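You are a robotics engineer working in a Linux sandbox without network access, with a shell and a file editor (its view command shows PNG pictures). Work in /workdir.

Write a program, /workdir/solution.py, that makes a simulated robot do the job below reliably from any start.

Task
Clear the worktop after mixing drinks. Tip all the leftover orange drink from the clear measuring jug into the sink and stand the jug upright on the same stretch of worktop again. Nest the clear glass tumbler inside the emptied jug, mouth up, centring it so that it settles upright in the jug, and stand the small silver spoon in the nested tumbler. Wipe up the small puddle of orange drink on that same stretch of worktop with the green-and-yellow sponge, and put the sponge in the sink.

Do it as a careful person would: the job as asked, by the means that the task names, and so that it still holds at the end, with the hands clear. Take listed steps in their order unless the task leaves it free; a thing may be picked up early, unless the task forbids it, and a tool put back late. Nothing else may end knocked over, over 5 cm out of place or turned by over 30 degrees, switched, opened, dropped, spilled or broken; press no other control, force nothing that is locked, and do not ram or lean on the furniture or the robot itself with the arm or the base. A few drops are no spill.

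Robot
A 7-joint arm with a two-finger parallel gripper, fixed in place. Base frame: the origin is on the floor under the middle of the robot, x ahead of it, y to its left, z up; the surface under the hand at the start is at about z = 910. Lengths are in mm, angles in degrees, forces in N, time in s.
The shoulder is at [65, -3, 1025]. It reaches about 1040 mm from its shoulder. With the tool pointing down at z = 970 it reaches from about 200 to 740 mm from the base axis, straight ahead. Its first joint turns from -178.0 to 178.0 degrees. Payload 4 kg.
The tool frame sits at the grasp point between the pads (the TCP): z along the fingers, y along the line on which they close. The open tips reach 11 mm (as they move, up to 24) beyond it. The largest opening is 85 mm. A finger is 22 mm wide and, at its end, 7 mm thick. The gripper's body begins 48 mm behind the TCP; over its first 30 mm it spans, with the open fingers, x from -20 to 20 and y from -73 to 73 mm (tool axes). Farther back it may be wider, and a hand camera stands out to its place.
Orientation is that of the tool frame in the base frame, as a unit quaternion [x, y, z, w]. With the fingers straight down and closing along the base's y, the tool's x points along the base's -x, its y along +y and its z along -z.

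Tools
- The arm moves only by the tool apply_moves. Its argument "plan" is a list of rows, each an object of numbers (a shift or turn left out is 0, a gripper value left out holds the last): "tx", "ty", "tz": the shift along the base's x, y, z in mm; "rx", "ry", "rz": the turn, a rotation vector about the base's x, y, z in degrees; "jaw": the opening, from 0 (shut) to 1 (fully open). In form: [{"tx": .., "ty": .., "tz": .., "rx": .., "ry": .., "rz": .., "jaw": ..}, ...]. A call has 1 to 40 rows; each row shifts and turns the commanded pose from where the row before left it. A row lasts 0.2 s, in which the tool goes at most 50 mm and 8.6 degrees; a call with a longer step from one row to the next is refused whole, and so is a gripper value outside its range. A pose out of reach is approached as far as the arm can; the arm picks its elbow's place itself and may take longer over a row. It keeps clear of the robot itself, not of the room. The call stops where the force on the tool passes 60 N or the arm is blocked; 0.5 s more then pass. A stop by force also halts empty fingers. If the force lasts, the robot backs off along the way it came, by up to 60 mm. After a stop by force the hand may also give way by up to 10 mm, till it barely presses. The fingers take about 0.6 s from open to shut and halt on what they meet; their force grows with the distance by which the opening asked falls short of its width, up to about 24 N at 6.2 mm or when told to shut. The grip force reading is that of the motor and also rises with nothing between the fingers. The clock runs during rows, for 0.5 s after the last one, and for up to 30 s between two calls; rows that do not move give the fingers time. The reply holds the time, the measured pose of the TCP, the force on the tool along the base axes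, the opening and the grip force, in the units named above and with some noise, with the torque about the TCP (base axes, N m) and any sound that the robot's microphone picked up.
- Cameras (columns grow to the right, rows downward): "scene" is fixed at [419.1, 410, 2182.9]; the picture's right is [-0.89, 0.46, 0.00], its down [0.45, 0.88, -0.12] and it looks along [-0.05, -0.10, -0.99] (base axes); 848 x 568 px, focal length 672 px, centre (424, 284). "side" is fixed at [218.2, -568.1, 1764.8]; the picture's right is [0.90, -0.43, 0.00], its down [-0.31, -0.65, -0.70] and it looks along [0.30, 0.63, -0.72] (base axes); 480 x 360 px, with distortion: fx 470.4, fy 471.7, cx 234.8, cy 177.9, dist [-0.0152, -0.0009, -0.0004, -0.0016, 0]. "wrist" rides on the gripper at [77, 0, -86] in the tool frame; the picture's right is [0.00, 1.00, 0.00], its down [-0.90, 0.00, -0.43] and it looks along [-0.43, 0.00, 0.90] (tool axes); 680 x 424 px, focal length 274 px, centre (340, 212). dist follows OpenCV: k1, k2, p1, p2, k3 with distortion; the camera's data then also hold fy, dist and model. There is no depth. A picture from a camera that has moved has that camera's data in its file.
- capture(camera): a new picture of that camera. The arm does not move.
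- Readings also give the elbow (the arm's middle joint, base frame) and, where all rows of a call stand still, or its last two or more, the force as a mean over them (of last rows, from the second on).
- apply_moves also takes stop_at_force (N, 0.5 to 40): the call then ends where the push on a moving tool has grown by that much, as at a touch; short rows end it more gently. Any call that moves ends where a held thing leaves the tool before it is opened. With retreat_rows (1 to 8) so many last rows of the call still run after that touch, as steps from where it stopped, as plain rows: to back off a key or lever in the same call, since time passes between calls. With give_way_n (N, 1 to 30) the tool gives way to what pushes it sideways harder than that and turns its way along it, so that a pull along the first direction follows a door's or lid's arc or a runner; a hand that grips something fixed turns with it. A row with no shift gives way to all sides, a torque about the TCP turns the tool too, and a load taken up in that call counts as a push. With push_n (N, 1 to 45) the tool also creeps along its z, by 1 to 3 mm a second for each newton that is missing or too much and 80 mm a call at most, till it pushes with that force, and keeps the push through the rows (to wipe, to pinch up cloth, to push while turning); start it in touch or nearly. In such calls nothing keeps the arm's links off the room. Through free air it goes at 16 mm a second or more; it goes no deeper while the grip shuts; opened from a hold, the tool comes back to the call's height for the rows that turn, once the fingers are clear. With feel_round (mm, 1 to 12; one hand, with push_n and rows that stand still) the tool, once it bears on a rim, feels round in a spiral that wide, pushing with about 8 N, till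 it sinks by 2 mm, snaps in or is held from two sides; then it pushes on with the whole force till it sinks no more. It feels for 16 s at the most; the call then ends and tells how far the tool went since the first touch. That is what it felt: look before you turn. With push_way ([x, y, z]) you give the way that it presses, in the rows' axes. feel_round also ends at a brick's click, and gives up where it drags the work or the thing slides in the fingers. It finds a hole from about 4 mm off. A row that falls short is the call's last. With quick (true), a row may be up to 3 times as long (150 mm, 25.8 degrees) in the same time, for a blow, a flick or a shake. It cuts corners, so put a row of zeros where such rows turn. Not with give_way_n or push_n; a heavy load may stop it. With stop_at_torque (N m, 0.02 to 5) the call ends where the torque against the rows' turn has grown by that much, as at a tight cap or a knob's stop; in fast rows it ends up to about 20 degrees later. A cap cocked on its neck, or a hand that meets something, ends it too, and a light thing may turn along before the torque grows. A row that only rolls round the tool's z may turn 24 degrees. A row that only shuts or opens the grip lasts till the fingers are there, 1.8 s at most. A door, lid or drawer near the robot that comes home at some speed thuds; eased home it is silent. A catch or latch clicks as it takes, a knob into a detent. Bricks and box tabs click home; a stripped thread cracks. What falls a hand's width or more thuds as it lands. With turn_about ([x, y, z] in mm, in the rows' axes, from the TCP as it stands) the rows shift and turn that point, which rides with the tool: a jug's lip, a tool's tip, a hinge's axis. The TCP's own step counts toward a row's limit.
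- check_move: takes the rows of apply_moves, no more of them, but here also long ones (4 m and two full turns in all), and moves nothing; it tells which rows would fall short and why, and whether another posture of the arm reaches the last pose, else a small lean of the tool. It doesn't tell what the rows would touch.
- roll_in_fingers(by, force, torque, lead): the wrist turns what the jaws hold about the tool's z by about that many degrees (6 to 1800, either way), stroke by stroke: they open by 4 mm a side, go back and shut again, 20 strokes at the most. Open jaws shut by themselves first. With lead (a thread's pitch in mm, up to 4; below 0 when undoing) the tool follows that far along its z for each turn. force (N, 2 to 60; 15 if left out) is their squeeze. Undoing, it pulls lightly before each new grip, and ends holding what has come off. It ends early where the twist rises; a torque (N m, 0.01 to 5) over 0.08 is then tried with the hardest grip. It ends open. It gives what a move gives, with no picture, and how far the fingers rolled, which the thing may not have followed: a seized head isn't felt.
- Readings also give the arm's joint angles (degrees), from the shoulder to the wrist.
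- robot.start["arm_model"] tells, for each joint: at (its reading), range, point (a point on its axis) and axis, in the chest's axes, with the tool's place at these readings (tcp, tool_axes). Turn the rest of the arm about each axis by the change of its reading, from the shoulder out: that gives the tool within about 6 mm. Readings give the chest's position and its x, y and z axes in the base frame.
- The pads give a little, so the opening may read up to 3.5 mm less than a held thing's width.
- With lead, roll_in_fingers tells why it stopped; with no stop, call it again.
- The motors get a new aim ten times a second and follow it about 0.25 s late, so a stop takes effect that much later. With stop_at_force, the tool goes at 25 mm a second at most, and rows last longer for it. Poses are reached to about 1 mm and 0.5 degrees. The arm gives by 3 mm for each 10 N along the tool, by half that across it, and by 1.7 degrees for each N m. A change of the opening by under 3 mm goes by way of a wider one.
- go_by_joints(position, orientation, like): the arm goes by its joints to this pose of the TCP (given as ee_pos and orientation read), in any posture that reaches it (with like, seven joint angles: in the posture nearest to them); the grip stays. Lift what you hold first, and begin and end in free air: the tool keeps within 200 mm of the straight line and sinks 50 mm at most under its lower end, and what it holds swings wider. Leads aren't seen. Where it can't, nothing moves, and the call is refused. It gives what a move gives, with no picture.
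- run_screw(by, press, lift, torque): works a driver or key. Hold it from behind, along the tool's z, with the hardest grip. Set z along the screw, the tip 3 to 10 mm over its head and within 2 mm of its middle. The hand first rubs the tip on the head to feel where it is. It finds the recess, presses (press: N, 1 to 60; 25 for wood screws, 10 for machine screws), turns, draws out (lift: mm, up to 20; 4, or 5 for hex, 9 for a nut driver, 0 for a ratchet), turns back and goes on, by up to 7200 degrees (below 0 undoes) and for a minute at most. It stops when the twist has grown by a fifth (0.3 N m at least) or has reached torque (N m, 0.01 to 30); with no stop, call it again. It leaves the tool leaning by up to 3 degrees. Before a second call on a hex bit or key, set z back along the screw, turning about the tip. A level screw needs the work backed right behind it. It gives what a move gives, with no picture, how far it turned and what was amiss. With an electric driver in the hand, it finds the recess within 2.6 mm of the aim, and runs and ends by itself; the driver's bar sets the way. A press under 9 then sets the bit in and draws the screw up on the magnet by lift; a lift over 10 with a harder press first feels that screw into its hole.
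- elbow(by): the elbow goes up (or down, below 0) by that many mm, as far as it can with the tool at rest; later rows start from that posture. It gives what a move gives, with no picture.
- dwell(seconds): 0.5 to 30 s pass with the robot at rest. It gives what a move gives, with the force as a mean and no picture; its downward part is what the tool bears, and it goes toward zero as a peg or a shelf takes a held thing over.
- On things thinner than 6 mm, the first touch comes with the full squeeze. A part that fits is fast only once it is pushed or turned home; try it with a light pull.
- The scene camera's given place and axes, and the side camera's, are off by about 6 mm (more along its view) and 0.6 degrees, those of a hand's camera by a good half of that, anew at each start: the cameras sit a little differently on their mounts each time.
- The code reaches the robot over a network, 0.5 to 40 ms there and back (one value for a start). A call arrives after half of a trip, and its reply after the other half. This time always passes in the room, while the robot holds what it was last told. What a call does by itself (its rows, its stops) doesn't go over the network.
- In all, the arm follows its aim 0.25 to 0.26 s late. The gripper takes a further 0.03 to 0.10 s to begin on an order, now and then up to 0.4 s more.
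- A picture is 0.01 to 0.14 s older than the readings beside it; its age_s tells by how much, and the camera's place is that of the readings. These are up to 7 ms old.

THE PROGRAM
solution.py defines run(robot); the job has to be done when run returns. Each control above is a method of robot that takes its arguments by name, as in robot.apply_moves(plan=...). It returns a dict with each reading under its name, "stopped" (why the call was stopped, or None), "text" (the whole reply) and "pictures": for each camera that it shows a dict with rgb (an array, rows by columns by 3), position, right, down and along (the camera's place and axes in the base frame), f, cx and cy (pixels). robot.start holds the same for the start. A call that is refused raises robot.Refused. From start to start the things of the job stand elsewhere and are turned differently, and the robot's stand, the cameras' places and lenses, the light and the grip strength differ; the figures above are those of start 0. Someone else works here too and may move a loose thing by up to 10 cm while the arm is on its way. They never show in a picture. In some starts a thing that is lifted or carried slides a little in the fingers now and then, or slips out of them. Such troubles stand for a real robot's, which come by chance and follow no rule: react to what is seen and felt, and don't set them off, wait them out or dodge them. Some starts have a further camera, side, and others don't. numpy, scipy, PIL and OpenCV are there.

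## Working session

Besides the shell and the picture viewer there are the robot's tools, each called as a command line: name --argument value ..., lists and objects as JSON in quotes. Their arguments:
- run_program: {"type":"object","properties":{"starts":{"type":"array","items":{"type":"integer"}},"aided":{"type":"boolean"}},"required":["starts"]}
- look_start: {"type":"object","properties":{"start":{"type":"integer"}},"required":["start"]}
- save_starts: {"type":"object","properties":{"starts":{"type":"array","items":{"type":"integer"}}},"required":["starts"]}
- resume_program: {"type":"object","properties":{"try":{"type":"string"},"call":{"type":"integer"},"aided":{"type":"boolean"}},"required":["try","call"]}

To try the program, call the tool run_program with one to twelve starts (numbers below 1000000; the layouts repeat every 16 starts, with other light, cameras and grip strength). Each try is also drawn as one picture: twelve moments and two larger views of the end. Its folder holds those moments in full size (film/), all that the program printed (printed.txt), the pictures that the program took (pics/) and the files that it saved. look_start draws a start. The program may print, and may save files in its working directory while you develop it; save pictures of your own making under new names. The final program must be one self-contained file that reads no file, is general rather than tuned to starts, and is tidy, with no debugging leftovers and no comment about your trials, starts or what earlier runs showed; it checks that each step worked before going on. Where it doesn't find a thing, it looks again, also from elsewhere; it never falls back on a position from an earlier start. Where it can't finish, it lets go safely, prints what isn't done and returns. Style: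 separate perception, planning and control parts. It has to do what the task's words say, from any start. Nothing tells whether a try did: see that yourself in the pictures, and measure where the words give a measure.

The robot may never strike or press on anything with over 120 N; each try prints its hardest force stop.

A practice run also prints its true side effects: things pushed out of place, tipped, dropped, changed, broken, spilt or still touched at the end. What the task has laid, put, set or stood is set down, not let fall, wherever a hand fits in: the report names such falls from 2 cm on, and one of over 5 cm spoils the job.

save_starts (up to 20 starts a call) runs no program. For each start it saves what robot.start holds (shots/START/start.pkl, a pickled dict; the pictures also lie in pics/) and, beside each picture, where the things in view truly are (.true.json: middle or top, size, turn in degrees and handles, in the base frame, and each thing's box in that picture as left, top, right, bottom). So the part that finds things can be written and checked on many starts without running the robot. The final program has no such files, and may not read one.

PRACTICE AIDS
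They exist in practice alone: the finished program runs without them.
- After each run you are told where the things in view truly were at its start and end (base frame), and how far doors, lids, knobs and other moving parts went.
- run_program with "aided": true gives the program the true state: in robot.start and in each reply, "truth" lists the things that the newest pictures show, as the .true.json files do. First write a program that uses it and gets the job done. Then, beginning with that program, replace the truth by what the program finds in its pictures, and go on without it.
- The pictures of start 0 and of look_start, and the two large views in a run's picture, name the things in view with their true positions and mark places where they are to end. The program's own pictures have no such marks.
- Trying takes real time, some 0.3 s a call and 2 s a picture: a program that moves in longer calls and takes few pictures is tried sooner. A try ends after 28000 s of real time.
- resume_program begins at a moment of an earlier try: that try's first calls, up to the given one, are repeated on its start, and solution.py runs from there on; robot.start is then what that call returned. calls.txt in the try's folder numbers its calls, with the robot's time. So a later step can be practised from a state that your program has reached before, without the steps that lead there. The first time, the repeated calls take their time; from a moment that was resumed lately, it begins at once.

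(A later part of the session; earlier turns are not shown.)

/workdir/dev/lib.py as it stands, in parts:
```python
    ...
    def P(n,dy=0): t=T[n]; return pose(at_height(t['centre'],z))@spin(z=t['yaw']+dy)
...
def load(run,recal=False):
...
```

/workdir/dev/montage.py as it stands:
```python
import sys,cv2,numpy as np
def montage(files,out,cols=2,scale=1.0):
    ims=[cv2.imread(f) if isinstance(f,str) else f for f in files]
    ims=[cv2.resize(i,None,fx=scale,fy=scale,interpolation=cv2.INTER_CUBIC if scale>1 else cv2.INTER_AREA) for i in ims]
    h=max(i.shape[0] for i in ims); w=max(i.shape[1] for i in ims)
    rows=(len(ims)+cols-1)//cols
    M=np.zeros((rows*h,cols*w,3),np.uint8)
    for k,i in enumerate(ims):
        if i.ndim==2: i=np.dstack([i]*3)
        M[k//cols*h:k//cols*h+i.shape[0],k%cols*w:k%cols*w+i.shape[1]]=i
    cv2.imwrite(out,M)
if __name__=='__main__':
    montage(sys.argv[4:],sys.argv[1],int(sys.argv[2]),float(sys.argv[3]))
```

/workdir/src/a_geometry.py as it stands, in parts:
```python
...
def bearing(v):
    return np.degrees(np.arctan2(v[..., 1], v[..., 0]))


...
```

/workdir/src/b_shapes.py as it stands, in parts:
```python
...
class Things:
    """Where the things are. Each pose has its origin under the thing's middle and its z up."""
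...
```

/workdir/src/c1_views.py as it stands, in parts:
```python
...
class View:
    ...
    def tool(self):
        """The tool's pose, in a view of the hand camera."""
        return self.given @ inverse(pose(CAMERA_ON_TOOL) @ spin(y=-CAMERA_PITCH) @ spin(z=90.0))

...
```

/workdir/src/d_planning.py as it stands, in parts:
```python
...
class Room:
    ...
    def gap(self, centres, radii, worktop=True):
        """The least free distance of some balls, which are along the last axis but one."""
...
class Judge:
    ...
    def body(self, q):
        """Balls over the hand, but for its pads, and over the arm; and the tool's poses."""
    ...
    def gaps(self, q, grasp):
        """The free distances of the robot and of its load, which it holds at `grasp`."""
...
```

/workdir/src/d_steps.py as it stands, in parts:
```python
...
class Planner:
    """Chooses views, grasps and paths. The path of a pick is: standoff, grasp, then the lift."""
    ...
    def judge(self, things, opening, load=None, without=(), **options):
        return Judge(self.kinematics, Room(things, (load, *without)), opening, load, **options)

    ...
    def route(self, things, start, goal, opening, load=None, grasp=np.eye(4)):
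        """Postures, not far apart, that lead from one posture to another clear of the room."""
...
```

run_program --starts '[52,53,59,60,61,62,63,64,65,66,67,68]' --aided true

```text
start 52: the program ran to its end; ended at 358 s after 164 calls; force stops 0; side effects: none; picture: runs/016_start52/film.png
truly, at the start (base frame, mm): sponge middle [399.0, -347.0, 926.0]; sink bowl inside top [543.0, 200.0, 740.0], turned -90.0 degrees; measuring jug middle [606.0, -542.0, 982.0], turned 9.0 degrees; sink bowl middle [545.0, 200.0, 752.0], turned -90.0 degrees; right sink unit worktop top [538.0, -448.0, 910.0], turned -90.0 degrees; tumbler middle [620.0, -344.0, 956.0], turned 129.0 degrees; spoon middle [391.0, -611.0, 919.0], turned 82.0 degrees; tap spout middle [700.0, 200.0, 1182.0], turned to 0.0 degrees (shut 0.0, open 60.0)
truly, at the end (base frame, mm): sponge middle [506.0, 91.0, 756.0]; sink bowl inside top [543.0, 200.0, 740.0], turned -90.0 degrees; measuring jug middle [639.0, -149.0, 982.0], turned 74.0 degrees; sink bowl middle [545.0, 200.0, 752.0], turned -90.0 degrees; right sink unit worktop top [538.0, -448.0, 910.0], turned -90.0 degrees; tumbler middle [636.0, -163.0, 960.0], turned 138.0 degrees; spoon middle [650.0, -149.0, 1007.0], turned -134.0 degrees; tap spout middle [700.0, 200.0, 1182.0], turned to 0.0 degrees (shut 0.0, open 60.0); tap lever middle [778.0, 140.0, 982.0], turned to -0.0 degrees (shut 0.0, open 40.0); plug middle [772.0, 390.0, 926.0], turned -90.0 degrees
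truly, parts that move: tap spout turns from 0 (shut) to 60 (open) degrees: 0 at the start, 0 to 0 on the way, 0 at the end; tap lever turns from 0 (shut) to 40 (open) degrees: -0 at the start, -0 to -0 on the way, -0 at the end
undone [] clock 357.6 real 980

start 53: the program ran to its end; ended at 611 s after 243 calls; force stops 0; side effects: jug tipped; glass tipped; jug was dropped, not set down; picture: runs/016_start53/film.png
truly, at the start (base frame, mm): sponge middle [565.0, -242.0, 926.0]; sink bowl inside top [593.0, 200.0, 740.0], turned -90.0 degrees; measuring jug middle [598.0, -503.0, 982.0], turned -1.0 degrees; sink bowl middle [595.0, 200.0, 752.0], turned -90.0 degrees; right sink unit worktop top [588.0, -448.0, 910.0], turned -90.0 degrees; tumbler middle [634.0, -364.0, 956.0], turned -170.0 degrees; spoon middle [397.0, -599.0, 919.0], turned 155.0 degrees
truly, at the end (base frame, mm): sponge middle [558.0, 90.0, 756.0]; sink bowl inside top [593.0, 200.0, 740.0], turned -90.0 degrees; measuring jug middle [590.0, -379.0, 958.0], turned -113.0 degrees; sink bowl middle [595.0, 200.0, 752.0], turned -90.0 degrees; right sink unit worktop top [588.0, -448.0, 910.0], turned -90.0 degrees; tumbler middle [611.0, -374.0, 951.0], turned 69.0 degrees; spoon middle [397.0, -599.0, 919.0], turned 155.0 degrees; tap spout middle [750.0, 200.0, 1182.0], turned to 0.0 degrees (shut 0.0, open 60.0); tap lever middle [828.0, 140.0, 982.0], turned to -0.0 degrees (shut 0.0, open 40.0); plug middle [822.0, 390.0, 926.0], turned -90.0 degrees
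truly, parts that move: sink unit cupboard drawer slides from 0 (shut) to 475 (open) mm: 0 at the start, 0 to 0 on the way, 0 at the end; tap spout turns from 0 (shut) to 60 (open) degrees: 0 at the start, 0 to 0 on the way, 0 at the end; tap lever turns from 0 (shut) to 40 (open) degrees: -0 at the start, -0 to -0 on the way, -0 at the end
Trouble: the jug is not where it was
Trouble: the jug is not to be seen
Trouble: the jug is not to be seen
Trouble: the jug is not to be seen
Trouble: the jug is not to be seen
Trouble: the jug is not to be seen
Trouble: the jug is not to be seen
Trouble: the jug is not to be seen
undone ['nest the tumbler in the jug', 'stand the spoon in the tumbler'] clock 611.4 real 1411

start 59: the program ran to its end; ended at 328 s after 144 calls; force stops 0; side effects: none; picture: runs/016_start59/film.png
truly, at the start (base frame, mm): sponge middle [696.0, -236.0, 926.0]; sink bowl inside top [543.0, 200.0, 740.0], turned -90.0 degrees; measuring jug middle [594.0, -472.0, 982.0], turned 92.0 degrees; sink bowl middle [545.0, 200.0, 752.0], turned -90.0 degrees; right sink unit worktop top [538.0, -448.0, 910.0], turned -90.0 degrees; tumbler middle [521.0, -234.0, 956.0], turned -126.0 degrees; spoon middle [365.0, -533.0, 919.0], turned -172.0 degrees; tap spout middle [700.0, 200.0, 1182.0], turned to 0.0 degrees (shut 0.0, open 60.0)
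truly, at the end (base frame, mm): sponge middle [508.0, 89.0, 756.0]; sink bowl inside top [543.0, 200.0, 740.0], turned -90.0 degrees; measuring jug middle [351.0, -379.0, 982.0], turned 34.0 degrees; sink bowl middle [545.0, 200.0, 752.0], turned -90.0 degrees; right sink unit worktop top [538.0, -448.0, 910.0], turned -90.0 degrees; tumbler middle [338.0, -389.0, 960.0], turned 177.0 degrees; spoon middle [358.0, -390.0, 1006.0], turned 178.0 degrees; tap spout middle [700.0, 200.0, 1182.0], turned to 0.0 degrees (shut 0.0, open 60.0); tap lever middle [778.0, 140.0, 982.0], turned to -0.0 degrees (shut 0.0, open 40.0); plug middle [772.0, 390.0, 926.0], turned -90.0 degrees
truly, parts that move: tap spout turns from 0 (shut) to 60 (open) degrees: 0 at the start, 0 to 0 on the way, 0 at the end; sink unit cupboard drawer slides from 0 (shut) to 475 (open) mm: 0 at the start, 0 to 0 on the way, 0 at the end; tap lever turns from 0 (shut) to 40 (open) degrees: -0 at the start, -0 to -0 on the way, -0 at the end; right sink unit sink cupboard door turns from 0 (shut) to 94 (open) degrees: 0 at the start, 0 to 0 on the way, 0 at the end
undone [] clock 328.2 real 873

start 60: the program ran to its end; ended at 322 s after 143 calls; force stops 0; side effects: none; picture: runs/016_start60/film.png
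truly, at the start (base frame, mm): sponge middle [596.0, -50.0, 927.0]; sink bowl inside top [593.0, 250.0, 740.0], turned -90.0 degrees; measuring jug middle [666.0, -358.0, 982.0], turned -177.0 degrees; sink bowl middle [595.0, 250.0, 752.0], turned -90.0 degrees; right sink unit worktop top [588.0, -398.0, 910.0], turned -90.0 degrees; tumbler middle [606.0, -153.0, 956.0], turned -58.0 degrees; spoon middle [501.0, -393.0, 919.0], turned 67.0 degrees
truly, at the end (base frame, mm): sponge middle [555.0, 142.0, 756.0]; sink bowl inside top [593.0, 250.0, 740.0], turned -90.0 degrees; measuring jug middle [393.0, -330.0, 982.0], turned -133.0 degrees; sink bowl middle [595.0, 250.0, 752.0], turned -90.0 degrees; right sink unit worktop top [588.0, -398.0, 910.0], turned -90.0 degrees; tumbler middle [405.0, -319.0, 960.0], turned -100.0 degrees; spoon middle [398.0, -339.0, 1007.0], turned 73.0 degrees; tap spout middle [750.0, 250.0, 1182.0], turned to 0.0 degrees (shut 0.0, open 60.0); tap lever middle [828.0, 190.0, 982.0], turned to -0.0 degrees (shut 0.0, open 40.0); plug middle [822.0, 440.0, 926.0], turned -90.0 degrees
truly, parts that move: sink unit cupboard drawer slides from 0 (shut) to 475 (open) mm: 0 at the start, 0 to 0 on the way, 0 at the end; tap spout turns from 0 (shut) to 60 (open) degrees: 0 at the start, 0 to 0 on the way, 0 at the end; tap lever turns from 0 (shut) to 40 (open) degrees: -0 at the start, -0 to -0 on the way, -0 at the end
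undone [] clock 322.1 real 877

start 61: the program ran to its end; ended at 329 s after 145 calls; force stops 0; side effects: none; picture: runs/016_start61/film.png
truly, at the start (base frame, mm): sponge middle [580.0, 475.0, 926.0]; sink bowl inside top [242.0, 596.0, 740.0], turned -45.0 degrees; measuring jug middle [663.0, 242.0, 982.0], turned -124.0 degrees; sink bowl middle [243.0, 597.0, 752.0], turned -45.0 degrees; right sink unit worktop top [697.0, 135.0, 910.0], turned -45.0 degrees; tumbler middle [459.0, 349.0, 956.0], turned 26.0 degrees; spoon middle [622.0, -136.0, 919.0], turned -5.0 degrees
truly, at the end (base frame, mm): sponge middle [293.0, 491.0, 756.0]; sink bowl inside top [242.0, 596.0, 740.0], turned -45.0 degrees; measuring jug middle [577.0, 49.0, 982.0], turned -55.0 degrees; sink bowl middle [243.0, 597.0, 752.0], turned -45.0 degrees; right sink unit worktop top [697.0, 135.0, 910.0], turned -45.0 degrees; tumbler middle [568.0, 62.0, 960.0], turned 23.0 degrees; spoon middle [588.0, 57.0, 1006.0], turned 166.0 degrees; tap spout middle [353.0, 707.0, 1182.0], turned to 0.0 degrees (shut 0.0, open 60.0); tap lever middle [451.0, 720.0, 982.0], turned to -0.0 degrees (shut 0.0, open 40.0); plug middle [270.0, 892.0, 926.0], turned -45.0 degrees
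truly, parts that move: sink unit cupboard drawer slides from 0 (shut) to 475 (open) mm: 0 at the start, 0 to 0 on the way, 0 at the end; tap spout turns from 0 (shut) to 60 (open) degrees: 0 at the start, 0 to 0 on the way, 0 at the end; tap lever turns from 0 (shut) to 40 (open) degrees: -0 at the start, -0 to -0 on the way, -0 at the end; right sink unit sink cupboard door turns from 0 (shut) to 94 (open) degrees: 0 at the start, 0 to 0 on the way, 0 at the end
undone [] clock 328.7 real 909

start 62: the program ran to its end; ended at 410 s after 186 calls; force stops 0; side effects: none; picture: runs/016_start62/film.png
truly, at the start (base frame, mm): sponge middle [580.0, 407.0, 926.0]; sink bowl inside top [278.0, 631.0, 740.0], turned -45.0 degrees; measuring jug middle [777.0, 150.0, 982.0], turned -15.0 degrees; sink bowl middle [279.0, 633.0, 752.0], turned -45.0 degrees; right sink unit worktop top [732.0, 170.0, 910.0], turned -45.0 degrees; tumbler middle [701.0, 504.0, 956.0], turned -13.0 degrees; spoon middle [637.0, -9.0, 919.0], turned 15.0 degrees
truly, at the end (base frame, mm): sponge middle [327.0, 528.0, 756.0]; sink bowl inside top [278.0, 631.0, 740.0], turned -45.0 degrees; measuring jug middle [629.0, 129.0, 982.0], turned -46.0 degrees; sink bowl middle [279.0, 633.0, 752.0], turned -45.0 degrees; right sink unit worktop top [732.0, 170.0, 910.0], turned -45.0 degrees; tumbler middle [615.0, 138.0, 960.0], turned 19.0 degrees; spoon middle [635.0, 132.0, 1006.0], turned 164.0 degrees; tap spout middle [389.0, 743.0, 1182.0], turned to 0.0 degrees (shut 0.0, open 60.0); tap lever middle [486.0, 755.0, 982.0], turned to -0.0 degrees (shut 0.0, open 40.0); plug middle [305.0, 928.0, 926.0], turned -45.0 degrees
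truly, parts that move: sink unit cupboard drawer slides from 0 (shut) to 475 (open) mm: 0 at the start, 0 to 0 on the way, 0 at the end; tap spout turns from 0 (shut) to 60 (open) degrees: 0 at the start, 0 to 0 on the way, 0 at the end; tap lever turns from 0 (shut) to 40 (open) degrees: -0 at the start, -0 to -0 on the way, -0 at the end
Trouble: the tumbler has moved
undone [] clock 409.7 real 1050

start 63: the program ran to its end; ended at 347 s after 161 calls; force stops 0; side effects: none; picture: runs/016_start63/film.png
truly, at the start (base frame, mm): sponge middle [558.0, -321.0, 926.0]; sink bowl inside top [593.0, 200.0, 740.0], turned -90.0 degrees; measuring jug middle [522.0, -519.0, 982.0], turned -79.0 degrees; sink bowl middle [595.0, 200.0, 752.0], turned -90.0 degrees; right sink unit worktop top [588.0, -448.0, 910.0], turned -90.0 degrees; tumbler middle [680.0, -404.0, 956.0], turned -155.0 degrees; spoon middle [324.0, -440.0, 919.0], turned 86.0 degrees
truly, at the end (base frame, mm): sponge middle [554.0, 89.0, 756.0]; sink bowl inside top [593.0, 200.0, 740.0], turned -90.0 degrees; measuring jug middle [613.0, -166.0, 982.0], turned -76.0 degrees; sink bowl middle [595.0, 200.0, 752.0], turned -90.0 degrees; right sink unit worktop top [588.0, -448.0, 910.0], turned -90.0 degrees; tumbler middle [611.0, -156.0, 960.0], turned -167.0 degrees; spoon middle [627.0, -142.0, 1006.0], turned -135.0 degrees; tap spout middle [750.0, 200.0, 1182.0], turned to 0.0 degrees (shut 0.0, open 60.0); tap lever middle [828.0, 140.0, 982.0], turned to -0.0 degrees (shut 0.0, open 40.0); plug middle [822.0, 390.0, 926.0], turned -90.0 degrees
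truly, parts that move: sink unit cupboard drawer slides from 0 (shut) to 475 (open) mm: 0 at the start, 0 to 0 on the way, 0 at the end; tap spout turns from 0 (shut) to 60 (open) degrees: 0 at the start, 0 to 0 on the way, 0 at the end; tap lever turns from 0 (shut) to 40 (open) degrees: -0 at the start, -0 to -0 on the way, -0 at the end; right sink unit sink cupboard door turns from 0 (shut) to 94 (open) degrees: 0 at the start, 0 to 0 on the way, 0 at the end
undone [] clock 347.4 real 940

start 64: the program ran to its end; ended at 307 s after 140 calls; force stops 0; side effects: none; picture: runs/016_start64/film.png
truly, at the start (base frame, mm): sponge middle [521.0, 322.0, 926.0]; sink bowl inside top [243.0, 596.0, 740.0], turned -45.0 degrees; measuring jug middle [771.0, 85.0, 982.0], turned -111.0 degrees; sink bowl middle [244.0, 597.0, 752.0], turned -45.0 degrees; right sink unit worktop top [697.0, 135.0, 910.0], turned -45.0 degrees; tumbler middle [582.0, 115.0, 956.0], turned 133.0 degrees; spoon middle [520.0, -40.0, 919.0], turned -50.0 degrees
truly, at the end (base frame, mm): sponge middle [293.0, 493.0, 756.0]; sink bowl inside top [243.0, 596.0, 740.0], turned -45.0 degrees; measuring jug middle [651.0, -39.0, 982.0], turned -92.0 degrees; sink bowl middle [244.0, 597.0, 752.0], turned -45.0 degrees; right sink unit worktop top [697.0, 135.0, 910.0], turned -45.0 degrees; tumbler middle [650.0, -22.0, 960.0], turned 128.0 degrees; spoon middle [662.0, -40.0, 1006.0], turned 118.0 degrees; tap spout middle [354.0, 707.0, 1182.0], turned to 0.0 degrees (shut 0.0, open 60.0); tap lever middle [451.0, 720.0, 982.0], turned to -0.0 degrees (shut 0.0, open 40.0); plug middle [270.0, 892.0, 926.0], turned -45.0 degrees
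truly, parts that move: sink unit cupboard drawer slides from 0 (shut) to 475 (open) mm: 0 at the start, 0 to 0 on the way, 0 at the end; tap spout turns from 0 (shut) to 60 (open) degrees: 0 at the start, 0 to 0 on the way, 0 at the end; tap lever turns from 0 (shut) to 40 (open) degrees: -0 at the start, -0 to -0 on the way, -0 at the end; right sink unit sink cupboard door turns from 0 (shut) to 94 (open) degrees: 0 at the start, 0 to 0 on the way, 0 at the end
undone [] clock 306.7 real 838

start 65: the program ran to its end; ended at 629 s after 255 calls; force stops 0; side effects: jug tipped; glass tipped; picture: runs/016_start65/film.png
truly, at the start (base frame, mm): sponge middle [670.0, 450.0, 926.0]; sink bowl inside top [242.0, 667.0, 740.0], turned -45.0 degrees; measuring jug middle [773.0, 265.0, 982.0], turned -45.0 degrees; sink bowl middle [243.0, 668.0, 752.0], turned -45.0 degrees; right sink unit worktop top [697.0, 206.0, 910.0], turned -45.0 degrees; tumbler middle [646.0, 214.0, 956.0], turned 125.0 degrees; spoon middle [688.0, 77.0, 919.0], turned 61.0 degrees
truly, at the end (base frame, mm): sponge middle [295.0, 564.0, 756.0]; sink bowl inside top [242.0, 667.0, 740.0], turned -45.0 degrees; measuring jug middle [628.0, 7.0, 962.0], turned -61.0 degrees; sink bowl middle [243.0, 668.0, 752.0], turned -45.0 degrees; right sink unit worktop top [697.0, 206.0, 910.0], turned -45.0 degrees; tumbler middle [604.0, 12.0, 954.0], turned 128.0 degrees; spoon middle [688.0, 78.0, 919.0], turned 60.0 degrees; tap spout middle [353.0, 778.0, 1182.0], turned to 0.0 degrees (shut 0.0, open 60.0); tap lever middle [451.0, 791.0, 982.0], turned to -0.0 degrees (shut 0.0, open 40.0); plug middle [270.0, 963.0, 926.0], turned -45.0 degrees
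truly, parts that move: sink unit cupboard drawer slides from 0 (shut) to 475 (open) mm: 0 at the start, 0 to 0 on the way, 0 at the end; tap spout turns from 0 (shut) to 60 (open) degrees: 0 at the start, 0 to 0 on the way, 0 at the end; tap lever turns from 0 (shut) to 40 (open) degrees: -0 at the start, -0 to -0 on the way, -0 at the end; right sink unit sink cupboard door turns from 0 (shut) to 94 (open) degrees: 0 at the start, 0 to 0 on the way, 0 at the end
Trouble: the hand touched something on its way to the spoon
Trouble: the nested is not to be seen
Trouble: the nested is not to be seen
Trouble: the nested is not to be seen
Trouble: the nested is not to be seen
Trouble: the nested is not to be seen
Trouble: the nested is not to be seen
Trouble: the nested is not to be seen
undone ['stand the spoon in the tumbler'] clock 629.1 real 1408

start 66: the program ran to its end; ended at 306 s after 137 calls; force stops 0; side effects: none; picture: runs/016_start66/film.png
truly, at the start (base frame, mm): sponge middle [616.0, 421.0, 926.0]; sink bowl inside top [207.0, 631.0, 740.0], turned -45.0 degrees; measuring jug middle [682.0, 110.0, 982.0], turned 17.0 degrees; sink bowl middle [208.0, 633.0, 752.0], turned -45.0 degrees; right sink unit worktop top [661.0, 170.0, 910.0], turned -45.0 degrees; tumbler middle [549.0, 222.0, 956.0], turned 170.0 degrees; spoon middle [569.0, -64.0, 919.0], turned -177.0 degrees
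truly, at the end (base frame, mm): sponge middle [259.0, 529.0, 756.0]; sink bowl inside top [207.0, 631.0, 740.0], turned -45.0 degrees; measuring jug middle [508.0, 70.0, 982.0], turned 128.0 degrees; sink bowl middle [208.0, 633.0, 752.0], turned -45.0 degrees; right sink unit worktop top [661.0, 170.0, 910.0], turned -45.0 degrees; tumbler middle [518.0, 58.0, 960.0], turned 165.0 degrees; spoon middle [520.0, 78.0, 1007.0], turned -92.0 degrees; tap spout middle [318.0, 743.0, 1182.0], turned to 0.0 degrees (shut 0.0, open 60.0); tap lever middle [415.0, 756.0, 982.0], turned to -0.0 degrees (shut 0.0, open 40.0); plug middle [235.0, 928.0, 926.0], turned -45.0 degrees
truly, parts that move: sink unit cupboard drawer slides from 0 (shut) to 475 (open) mm: 0 at the start, 0 to 0 on the way, 0 at the end; tap spout turns from 0 (shut) to 60 (open) degrees: 0 at the start, 0 to 0 on the way, 0 at the end; tap lever turns from 0 (shut) to 40 (open) degrees: -0 at the start, -0 to -0 on the way, -0 at the end
undone [] clock 306.1 real 846

start 67: the program ran to its end; ended at 315 s after 140 calls; force stops 0; side effects: none; picture: runs/016_start67/film.png
truly, at the start (base frame, mm): sponge middle [653.0, -104.0, 926.0]; sink bowl inside top [543.0, 250.0, 740.0], turned -90.0 degrees; measuring jug middle [555.0, -404.0, 982.0], turned -1.0 degrees; sink bowl middle [545.0, 250.0, 752.0], turned -90.0 degrees; right sink unit worktop top [538.0, -398.0, 910.0], turned -90.0 degrees; tumbler middle [429.0, -264.0, 956.0], turned -161.0 degrees; spoon middle [431.0, -682.0, 919.0], turned -51.0 degrees
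truly, at the end (base frame, mm): sponge middle [506.0, 141.0, 756.0]; sink bowl inside top [543.0, 250.0, 740.0], turned -90.0 degrees; measuring jug middle [393.0, -416.0, 982.0], turned 8.0 degrees; sink bowl middle [545.0, 250.0, 752.0], turned -90.0 degrees; right sink unit worktop top [538.0, -398.0, 910.0], turned -90.0 degrees; tumbler middle [376.0, -418.0, 960.0], turned -154.0 degrees; spoon middle [394.0, -430.0, 1006.0], turned 148.0 degrees; tap spout middle [700.0, 250.0, 1182.0], turned to 0.0 degrees (shut 0.0, open 60.0); tap lever middle [778.0, 190.0, 982.0], turned to -0.0 degrees (shut 0.0, open 40.0)
truly, parts that move: tap spout turns from 0 (shut) to 60 (open) degrees: 0 at the start, 0 to 0 on the way, 0 at the end; tap lever turns from 0 (shut) to 40 (open) degrees: -0 at the start, -0 to -0 on the way, -0 at the end
undone [] clock 315.1 real 871

start 68: the program ran to its end; ended at 346 s after 160 calls; force stops 0; side effects: none; picture: runs/016_start68/film.png
truly, at the start (base frame, mm): sponge middle [399.0, -347.0, 926.0]; sink bowl inside top [543.0, 200.0, 740.0], turned -90.0 degrees; measuring jug middle [606.0, -542.0, 982.0], turned 9.0 degrees; sink bowl middle [545.0, 200.0, 752.0], turned -90.0 degrees; right sink unit worktop top [538.0, -448.0, 910.0], turned -90.0 degrees; tumbler middle [620.0, -344.0, 956.0], turned 129.0 degrees; spoon middle [391.0, -611.0, 919.0], turned 82.0 degrees
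truly, at the end (base frame, mm): sponge middle [506.0, 91.0, 756.0]; sink bowl inside top [543.0, 200.0, 740.0], turned -90.0 degrees; measuring jug middle [640.0, -148.0, 982.0], turned 73.0 degrees; sink bowl middle [545.0, 200.0, 752.0], turned -90.0 degrees; right sink unit worktop top [538.0, -448.0, 910.0], turned -90.0 degrees; tumbler middle [636.0, -164.0, 960.0], turned 135.0 degrees; spoon middle [649.0, -148.0, 1006.0], turned -135.0 degrees; tap spout middle [700.0, 200.0, 1182.0], turned to 0.0 degrees (shut 0.0, open 60.0); tap lever middle [778.0, 140.0, 982.0], turned to -0.0 degrees (shut 0.0, open 40.0); plug middle [772.0, 390.0, 926.0], turned -90.0 degrees
truly, parts that move: sink unit cupboard drawer slides from 0 (shut) to 475 (open) mm: 0 at the start, 0 to 0 on the way, 0 at the end; tap spout turns from 0 (shut) to 60 (open) degrees: 0 at the start, 0 to 0 on the way, 0 at the end; tap lever turns from 0 (shut) to 40 (open) degrees: -0 at the start, -0 to -0 on the way, -0 at the end
undone [] clock 346.0 real 944
```

```bash
cd /workdir; S='s/stand_spoon\///g; s/take_for_jug\/take\///; s/nest_tumbler\///'; grep -n -E "MOVED|!!!" runs/016_start53/dev.txt | head -8; awk '/^3[5-9] /{p=1} /Trouble/{if(p){print; exit}} p' runs/016_start53/dev.txt | sed "$S" | cut -c1-190 | tail -42
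```

```text
63:   MOVED measuring jug [426.0, -389.0, 987.0] -> [429.0, -390.0, 982.0] yaw 9.0 15.0 tilt 0
93:   MOVED tumbler [414.0, -395.0, 986.0] -> [413.0, -393.0, 960.0] yaw -131.0 -132.0 tilt 0
96:   MOVED measuring jug [429.0, -390.0, 982.0] -> [428.0, -390.0, 1118.0] yaw 15.0 14.0 tilt 0
97:   MOVED tumbler [413.0, -393.0, 960.0] -> [412.0, -393.0, 1095.0] yaw -132.0 -132.0 tilt 0
101:!!! Trouble: the jug is not where it was
103:   MOVED measuring jug [428.0, -391.0, 1118.0] -> [435.0, -377.0, 1122.0] yaw 14.0 -29.0 tilt 7
104:   MOVED tumbler [412.0, -393.0, 1095.0] -> [419.0, -368.0, 1101.0] yaw -132.0 -176.0 tilt 7
106:   MOVED measuring jug [435.0, -377.0, 1122.0] -> [436.0, -363.0, 1136.0] yaw -29.0 -72.0 tilt 7
   # find_in_hand jug score 13.5 apart 17.1 centre [-17.6  43.8  73. ] turn [0.6 2.5 1.7] t2.2
41 stand_jug/move_jug/put/lower/feel 117.5 [445.2, -346.7, 1065.2] F [-0.4, 0.0, -1.2] w 4.5 30.8 q [-40, 12, -2, 96, 7, 48, -12] 
42 stand_jug/move_jug/put/lower/feel 119.2 [445.3, -347.3, 1057.5] F [0.2, -1.3, 0.8] w 4.5 31.3 q [-40, 12, -1, 96, 7, 46, -12] stopped in row 6: the force on the tool changed by as much as
   MOVED measuring jug [426.0, -389.0, 987.0] -> [429.0, -390.0, 982.0] yaw 9.0 15.0 tilt 0
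43 stand_jug/move_jug/put/let_go/set_fingers 120.6 [445.3, -347.2, 1057.5] F [-0.5, -0.3, -0.4] w 33.9 0.0 q [-40, 12, -1, 96, 7, 46, -12] 
44 stand_jug/move_jug/put/let_go/set_fingers/rest 121.6 [445.3, -347.3, 1057.5] F [-0.5, 0.0, 0.3] w 33.9 0.1 q [-40, 12, -1, 96, 7, 46, -12] 
45 stand_jug/move_jug/put/go 123.8 [437.1, -336.7, 1116.5] F [-0.3, 0.4, -0.2] w 33.9 0.2 q [-40, 8, -1, 90, 6, 56, -11] 
46 stand_jug/move_jug/put/snap wrist
   # find jug n1 score 12.6 at [ 413.6 -394.8] err [ -6.4 -15.9   0.5] yaw -66 t0.6
47 pick_up/set_fingers 125.7 [437.1, -336.7, 1116.5] F [0.4, 0.0, 0.3] w 85.1 0.0 q [-40, 8, -1, 90, 6, 56, -11] 
48 pick_up/set_fingers/rest 126.8 [437.1, -336.7, 1116.5] F [0.2, -0.1, 0.6] w 85.1 0.2 q [-40, 8, -1, 90, 6, 56, -11] 
49 pick_up/travel/swing 129.0 [545.9, -368.7, 1108.3] F [-0.4, -0.5, -0.6] w 85.1 0.1 q [-37, 30, 0, 58, 0, 76, 12] 
50 pick_up/travel/swing 131.1 [628.1, -364.9, 1060.8] F [0.5, -0.3, -0.2] w 85.1 0.1 q [-36, 51, -2, 26, -4, 95, 34] 
51 pick_up/aimed/snap wrist
   # find tumbler n1 score 14.7 at [ 633.1 -365.3] err [-0.9 -1.3  0. ] yaw -10 t0.1
52 pick_up/feel 133.6 [630.9, -365.4, 1021.0] F [-0.7, 0.1, 1.0] w 85.1 0.0 q [-36, 50, -2, 35, -4, 87, 35] 
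53 pick_up/aimed/snap wrist
   # find tumbler n1 score 15.0 at [ 633.  -365.6] err [-1.  -1.6  0. ] yaw -10 t0.0
54 pick_up/feel 135.4 [634.0, -365.8, 1000.8] F [-0.4, -0.1, 0.6] w 85.1 0.1 q [-36, 50, -2, 38, -4, 84, 35] 
55 pick_up/close_on/set_fingers 136.9 [633.8, -365.6, 1001.5] F [0.0, 0.5, -0.7] w 79.7 33.6 q [-36, 50, -2, 38, -4, 84, 35] 
56 pick_up/close_on/set_fingers/rest 137.9 [633.8, -365.6, 1001.5] F [0.3, -0.2, 0.2] w 79.7 33.4 q [-36, 50, -2, 38, -4, 84, 35] 
57 pick_up/go 139.0 [632.9, -365.9, 1015.9] F [-0.5, -0.7, -2.4] w 79.7 33.3 q [-36, 50, -2, 35, -4, 86, 35] 
58 pick_up/go 140.2 [626.6, -362.1, 1027.2] F [-0.5, 0.5, -2.9] w 79.7 33.4 q [-36, 48, -2, 36, -4, 87, 35] 
59 pick_up/snap wrist
   HELD tumbler true centre in tool [-7.4 -0.1 44.6] thought [-8.  -0.  44.7] tilt 0 w 79.7
   # find_in_hand tumbler score 22.2 apart 8.2 centre [-9.7  0.9 45.3] turn [ 1.1 -1.4 -0.5] t1.5
60 go 147.0 [414.0, -394.8, 1168.5] F [0.0, 0.3, -2.8] w 79.7 33.4 q [-58, 34, -10, 39, -5, 107, 87] 
61 snap wrist
   HELD tumbler true centre in tool [-7.9  0.  44.8] thought [-8.  -0.  44.7] tilt 0 w 79.7
   # find_in_hand tumbler score 24.7 apart 5.5 centre [-8.1  0.  44.5] turn [ 1.   1.  -0.6] t1.6
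   # find jug n1 score 9.7 at [ 414.1 -394.6] err [ -4.4 -14.3   0.5] yaw -58 t0.6
62 lower/feel 155.0 [414.1, -394.2, 1057.9] F [0.0, 0.5, -2.8] w 79.7 33.4 q [-59, 32, -10, 63, -4, 86, 90] 
63 lower/feel 158.2 [414.1, -394.4, 1031.2] F [-0.7, -0.3, -2.1] w 79.7 33.3 q [-60, 32, -10, 67, -4, 81, 91] stopped in row 13: the force on the tool changed by as much as was ask
   MOVED tumbler [414.0, -395.0, 986.0] -> [413.0, -393.0, 960.0] yaw -131.0 -132.0 tilt 0
64 let_go/set_fingers 163.8 [414.2, -394.5, 1031.1] F [-0.3, -0.7, -0.7] w 80.3 0.1 q [-60, 32, -10, 67, -4, 81, 91] 
65 let_go/set_fingers/rest 164.8 [414.2, -394.5, 1031.1] F [-0.1, -0.7, -0.1] w 80.3 0.0 q [-60, 32, -10, 67, -4, 81, 91] 
   MOVED measuring jug [429.0, -390.0, 982.0] -> [428.0, -390.0, 1118.0] yaw 15.0 14.0 tilt 0
   MOVED tumbler [413.0, -393.0, 960.0] -> [412.0, -393.0, 1095.0] yaw -132.0 -132.0 tilt 0
66 go 168.4 [414.1, -394.4, 1166.6] F [-0.1, 0.5, -3.9] w 80.3 0.1 q [-58, 34, -10, 39, -5, 107, 87] 
67 snap wrist
   # find jug n1 score 9.0 at [ 374.7 -421.7] err [ -66.5  -37.  -135.5] yaw 8 t0.7
!!! Trouble: the jug is not where it was
```

```bash
cd /workdir; S='s/stand_spoon\///g; s/take_for_jug\/take\///; s/nest_tumbler\///'; grep -n -E "MOVED|!!!" runs/016_start65/dev.txt | head -8; awk '/^3[5-9] /{p=1} /Trouble/{if(p){print; exit}} p' runs/016_start65/dev.txt | sed "$S" | cut -c1-190 | tail -32
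```

```text
69:   MOVED measuring jug [533.0, 106.0, 982.0] -> [580.0, 65.0, 982.0] yaw -75.0 -75.0 tilt 0
97:   MOVED tumbler [575.0, 79.0, 984.0] -> [575.0, 78.0, 960.0] yaw 124.0 122.0 tilt 0
106:   MOVED measuring jug [580.0, 64.0, 982.0] -> [630.0, 11.0, 963.0] yaw -76.0 -62.0 tilt 82
107:   MOVED tumbler [575.0, 78.0, 960.0] -> [606.0, 16.0, 954.0] yaw 122.0 127.0 tilt 83
113:!!! Trouble: the hand touched something on its way to the spoon
137:!!! Trouble: the nested is not to be seen
162:!!! Trouble: the nested is not to be seen
186:!!! Trouble: the nested is not to be seen
60 pick_up/snap wrist
   HELD tumbler true centre in tool [-1.1 -0.2 45.4] thought [ 0.  -0.  45.4] tilt 0 w 78.3
   # find_in_hand tumbler score 19.8 apart 4.4 centre [ 0.9 -0.6 44.6] turn [-0.   0.1 -1. ] t1.9
61 go 147.4 [530.3, 121.6, 1168.6] F [0.1, 0.2, -2.1] w 78.3 35.8 q [14, 17, 0, 65, 0, 88, 0] 
62 snap wrist
   HELD tumbler true centre in tool [-0.8 -0.5 45.2] thought [ 0.  -0.  45.4] tilt 10 w 78.3
   # find_in_hand tumbler score 20.0 apart 4.5 centre [ 0.6 -1.1 44.2] turn [ 0.5  0.1 -0.6] t1.5
   # find jug n1 score 12.1 at [575.5  80.2] err [0.3 1.8 0.5] yaw 5 t0.6
63 go 152.4 [575.5, 80.1, 1168.6] F [-0.2, 0.0, -2.1] w 78.3 35.8 q [9, 32, 0, 40, 0, 108, 11] 
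64 snap wrist
   HELD tumbler true centre in tool [-0.5  0.  45.6] thought [ 0.  -0.  45.4] tilt 0 w 78.3
   # find_in_hand tumbler score 23.6 apart 7.4 centre [ 2.  -0.1 43.9] turn [-0.9  0.8 -0.9] t2.0
   # find jug n1 score 13.0 at [575.5  79.9] err [-0.5  1.2  0.5] yaw 1 t0.5
65 lower/feel 160.7 [576.2, 80.0, 1057.4] F [0.8, -0.2, -2.4] w 78.3 35.9 q [8, 30, 0, 64, 0, 86, 11] 
66 lower/feel 164.1 [576.0, 79.6, 1029.1] F [0.3, 0.6, -1.8] w 78.3 35.6 q [8, 30, 0, 69, 0, 81, 10] stopped in row 14: the force on the tool changed by as much as was ask
   MOVED tumbler [575.0, 79.0, 984.0] -> [575.0, 78.0, 960.0] yaw 124.0 122.0 tilt 0
67 let_go/set_fingers 165.0 [576.1, 79.6, 1029.8] F [1.2, -0.2, 1.3] w 85.2 0.1 q [8, 30, 0, 69, 0, 81, 10] 
68 let_go/set_fingers/rest 166.0 [576.1, 79.6, 1029.7] F [1.4, 0.2, 2.4] w 85.2 0.0 q [8, 30, 0, 69, 0, 81, 10] 
69 go 169.6 [574.6, 79.8, 1168.0] F [0.0, 0.4, -0.1] w 85.2 0.1 q [9, 32, 0, 41, 0, 108, 11] 
70 snap wrist
   # find jug n1 score 15.4 at [576.7  78.6] err [0.8 0.9 0.5] yaw 3 t0.7
   # find tumbler n1 score 18.6 at [576.4  79.5] err [1.4 1.5 0. ] yaw 58 t0.0
71 pick_up/set_fingers 171.9 [574.6, 79.8, 1168.0] F [-0.4, -0.3, -0.5] w 29.6 0.1 q [9, 32, 0, 41, 0, 108, 11] 
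72 pick_up/set_fingers/rest 172.9 [574.6, 79.8, 1168.0] F [-0.8, 0.3, 1.1] w 29.6 0.1 q [9, 32, 0, 41, 0, 108, 11] 
   MOVED measuring jug [580.0, 64.0, 982.0] -> [630.0, 11.0, 963.0] yaw -76.0 -62.0 tilt 82
   MOVED tumbler [575.0, 78.0, 960.0] -> [606.0, 16.0, 954.0] yaw 122.0 127.0 tilt 83
73 pick_up/travel/swing 175.6 [692.4, 96.1, 996.3] F [2.1, -0.4, 0.0] w 29.6 0.1 q [18, 66, 4, 7, 17, 116, 50] 
74 pick_up/aimed/snap wrist
   # find spoon n1 score 18.0 at [688.2  76.3] err [ 0.2 -0.7  0. ] yaw -1 t1.5
75 pick_up/feel 179.0 [690.8, 93.2, 982.4] F [0.2, -0.1, -0.8] w 29.6 0.0 q [18, 62, 3, 18, 17, 109, 48] stopped in row 6: the force on the tool changed by as much as was aske
76 pick_up/retracing/back_along/go 180.3 [692.6, 94.6, 996.3] F [-0.4, 0.1, 0.1] w 29.6 0.0 q [18, 65, 4, 9, 17, 115, 50] 
!!! Trouble: the hand touched something on its way to the spoon
```

```bash
cd /workdir; S='s/stand_spoon\///g; s/take_for_jug\/take\///; s/nest_tumbler\///'; grep -E "find jug|find_in_hand jug|HELD jug|empty_jug/go|snap" runs/016_start53/dev.txt | grep -v survey | head -32 | sed "$S" | cut -c1-150; cd dev; cat > s7.py <<'E'
from lib import *
L=pickle.load(open('/workdir/runs/016_start65/log.pkl','rb')); P=Planner(L[0][2])
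th=Things(**L[73][1]['things']); q0=np.array(L[72][2]['joint angles']); q1=np.array(L[73][1]['like']); print(q0,q1,L[73][2]['joint angles'])
print(th.jug[:3,3],bearing(th.jug[:3,0]),th.nested is not None)
J=P.judge(th,29.6); q=q0+np.linspace(0,1,14)[:,None]*(q1-q0)
print(J.gaps(q[None],np.eye(4)[None])[0]); c,r,tool=J.body(q); print(tool[:,:3,3])
for i in range(14): print(i,[round(float(J.room.gap(c[i,k:k+1],r[k:k+1]))) for k in range(len(r))])
print(P.route(th,q0,q1,29.6)); print(L[73][2]['text'])
E
timeout 100 python3 s7.py
```

```text
   # find jug n6 score 37.0 at [ 582.8 -504.2] err [-0.9 -1.5  0.5] yaw 0 t5.8
21 empty_jug/take/pick_up/aimed/snap wrist
   # find jug n1 score 13.0 at [ 582.5 -504.4] err [-1.2 -1.5  0.5] yaw 1 t0.6
23 empty_jug/take/pick_up/aimed/snap wrist
   # find jug n1 score 13.7 at [ 582.5 -504.4] err [-1.2 -0.9  0.5] yaw 3 t0.6
29 empty_jug/take/pick_up/snap wrist
   HELD jug true centre in tool [-23.3  39.2  62.9] thought [-23.5  40.7  62.9] tilt 1 w 6.3
   # find_in_hand jug score 15.8 apart 10.0 centre [-23.2  41.4  61.6] turn [-1.5  0.4 -1.4] t2.3
30 empty_jug/go 75.1 [476.3, 237.6, 1172.8] F [-1.0, -0.9, -1.7] w 4.7 32.0 q [-4, 3, -31, 89, -5, 59, 20] 
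31 empty_jug/snap wrist
   HELD jug true centre in tool [-20.2  39.6  68.5] thought [-23.5  40.7  62.9] tilt 4 w 4.7
   # find_in_hand jug score 13.6 apart 27.3 centre [-21.6  42.8  70.2] turn [-2.5  4.1 -0.2] t2.1
32 empty_jug/go 80.3 [476.6, 237.8, 1174.6] F [-0.3, 0.0, -2.2] w 4.7 32.6 q [-6, 7, -36, 83, -2, 66, 16] 
33 empty_jug/snap wrist
   HELD jug true centre in tool [-20.4  40.   68.6] thought [-21.6  42.8  70.2] tilt 2 w 4.7
   # find_in_hand jug score 13.2 apart 8.6 centre [-20.7  43.4  69.7] turn [-1.5  0.5  1.7] t2.4
34 empty_jug/go 85.6 [488.6, 190.7, 1164.7] F [-0.3, -0.9, -1.8] w 4.7 31.7 q [-37, 18, -30, 104, -64, 74, 68] 
35 empty_jug/go 91.4 [512.8, 85.2, 1158.8] F [-0.3, 0.1, -1.3] w 5.1 31.6 q [-47, 55, -33, 109, -80, 96, 84] 
37 empty_jug/go 100.7 [477.4, 236.7, 1174.6] F [0.4, -0.3, -1.6] w 5.0 31.1 q [-5, 7, -34, 83, -2, 66, 17] 
38 empty_jug/snap wrist
   HELD jug true centre in tool [-17.5  40.1  69.9] thought [-21.6  42.8  70.2] tilt 3 w 5.0
   # find_in_hand jug score 8.5 apart 10.5 centre [-20.1  42.3  67.7] turn [ 0.6  1.2 -1.9] t2.7
40 stand_jug/move_jug/put/snap wrist
   HELD jug true centre in tool [-14.8  40.8  71.5] thought [-21.6  42.8  70.2] tilt 5 w 4.5
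   # find_in_hand jug score 13.5 apart 17.1 centre [-17.6  43.8  73. ] turn [0.6 2.5 1.7] t2.2
46 stand_jug/move_jug/put/snap wrist
   # find jug n1 score 12.6 at [ 413.6 -394.8] err [ -6.4 -15.9   0.5] yaw -66 t0.6
51 pick_up/aimed/snap wrist
53 pick_up/aimed/snap wrist
59 pick_up/snap wrist
61 snap wrist
   # find jug n1 score 9.7 at [ 414.1 -394.6] err [ -4.4 -14.3   0.5] yaw -58 t0.6
[  8.6  31.7  -0.2  40.8   0.1 107.6  10.6] [ 17.4  65.7   0.    8.4  20.4 115.   49. ] [17.5, 66.2, 3.8, 6.8, 16.9, 115.9, 49.8]
[576.7  78.6 910. ] 109.60000000000001 True
[[96.8 85.3 73.4 61.1 48.4 35.4 22.1 10.3  8.4 14.1 10.5 14.6 19.4 23.6]]
[[ 574.1   80.3 1168. ]
 [ 586.9   80.3 1157.1]
 [ 599.1   80.7 1145.6]
 [ 610.8   81.2 1133.8]
 [ 622.    82.1 1121.5]
 [ 632.5   83.1 1108.8]
 [ 642.4   84.3 1095.7]
 [ 651.7   85.8 1082.3]
 [ 660.3   87.4 1068.6]
 [ 668.2   89.1 1054.6]
 [ 675.3   91.  1040.3]
 [ 681.7   92.9 1025.7]
 [ 687.4   94.9 1011. ]
 [ 692.2   97.   996.1]]
0 [126, 172, 161, 239, 126, 172, 161, 239, 185, 194, 178, 219, 267, 322, 360, 349, 336, 298, 230]
1 [115, 160, 150, 227, 116, 162, 150, 228, 174, 184, 167, 208, 256, 311, 353, 338, 322, 313, 245]
2 [102, 147, 138, 215, 105, 152, 139, 217, 164, 173, 155, 196, 244, 299, 341, 326, 308, 304, 261]
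3 [90, 134, 125, 203, 94, 142, 128, 207, 154, 162, 143, 184, 232, 287, 329, 314, 294, 287, 277]
4 [77, 120, 112, 191, 82, 132, 116, 196, 144, 151, 131, 172, 219, 274, 315, 301, 279, 271, 272]
5 [64, 107, 99, 180, 71, 122, 103, 186, 135, 139, 118, 158, 206, 261, 302, 287, 265, 254, 254]
6 [50, 93, 86, 169, 62, 114, 92, 177, 127, 126, 105, 145, 193, 247, 289, 273, 250, 237, 235]
7 [36, 79, 73, 159, 55, 106, 81, 168, 120, 114, 92, 133, 180, 234, 276, 258, 236, 220, 217]
8 [24, 66, 60, 149, 50, 100, 72, 160, 115, 101, 81, 120, 168, 222, 263, 243, 220, 203, 198]
9 [14, 53, 49, 140, 49, 95, 64, 153, 111, 87, 70, 109, 155, 209, 251, 227, 205, 186, 180]
10 [11, 42, 40, 132, 52, 92, 59, 147, 109, 75, 60, 98, 144, 197, 238, 212, 188, 169, 162]
11 [15, 32, 34, 125, 57, 92, 56, 142, 108, 63, 52, 88, 133, 186, 226, 196, 171, 151, 144]
12 [19, 26, 31, 120, 64, 93, 56, 138, 110, 53, 47, 80, 123, 175, 215, 182, 154, 134, 126]
13 [24, 25, 33, 116, 70, 92, 59, 135, 113, 44, 43, 73, 114, 164, 204, 167, 137, 117, 108]
[array([ 17.4,  65.7,   0. ,   8.4,  20.4, 115. ,  49. ])]
clock: 175.6
ee_pos: [692.4, 96.1, 996.3]
orientation: [0.855, 0.486, -0.12, 0.137]
contact_force: [2.1, -0.4, 0.0]
torque: [-0.02, 0.01, 0.01]
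grip_width: 29.6
grasp_force: 0.1
joint angles: [17.5, 66.2, 3.8, 6.8, 16.9, 115.9, 49.8]
elbow: [426.9, 109.7, 1194.3]
chest position: [0.0, 0.1, 1024.9]
chest axes: [[1.0, 0.0, -0.0001], [0.0, 1.0, 0.0], [0.0001, 0.0, 1.0]]
```

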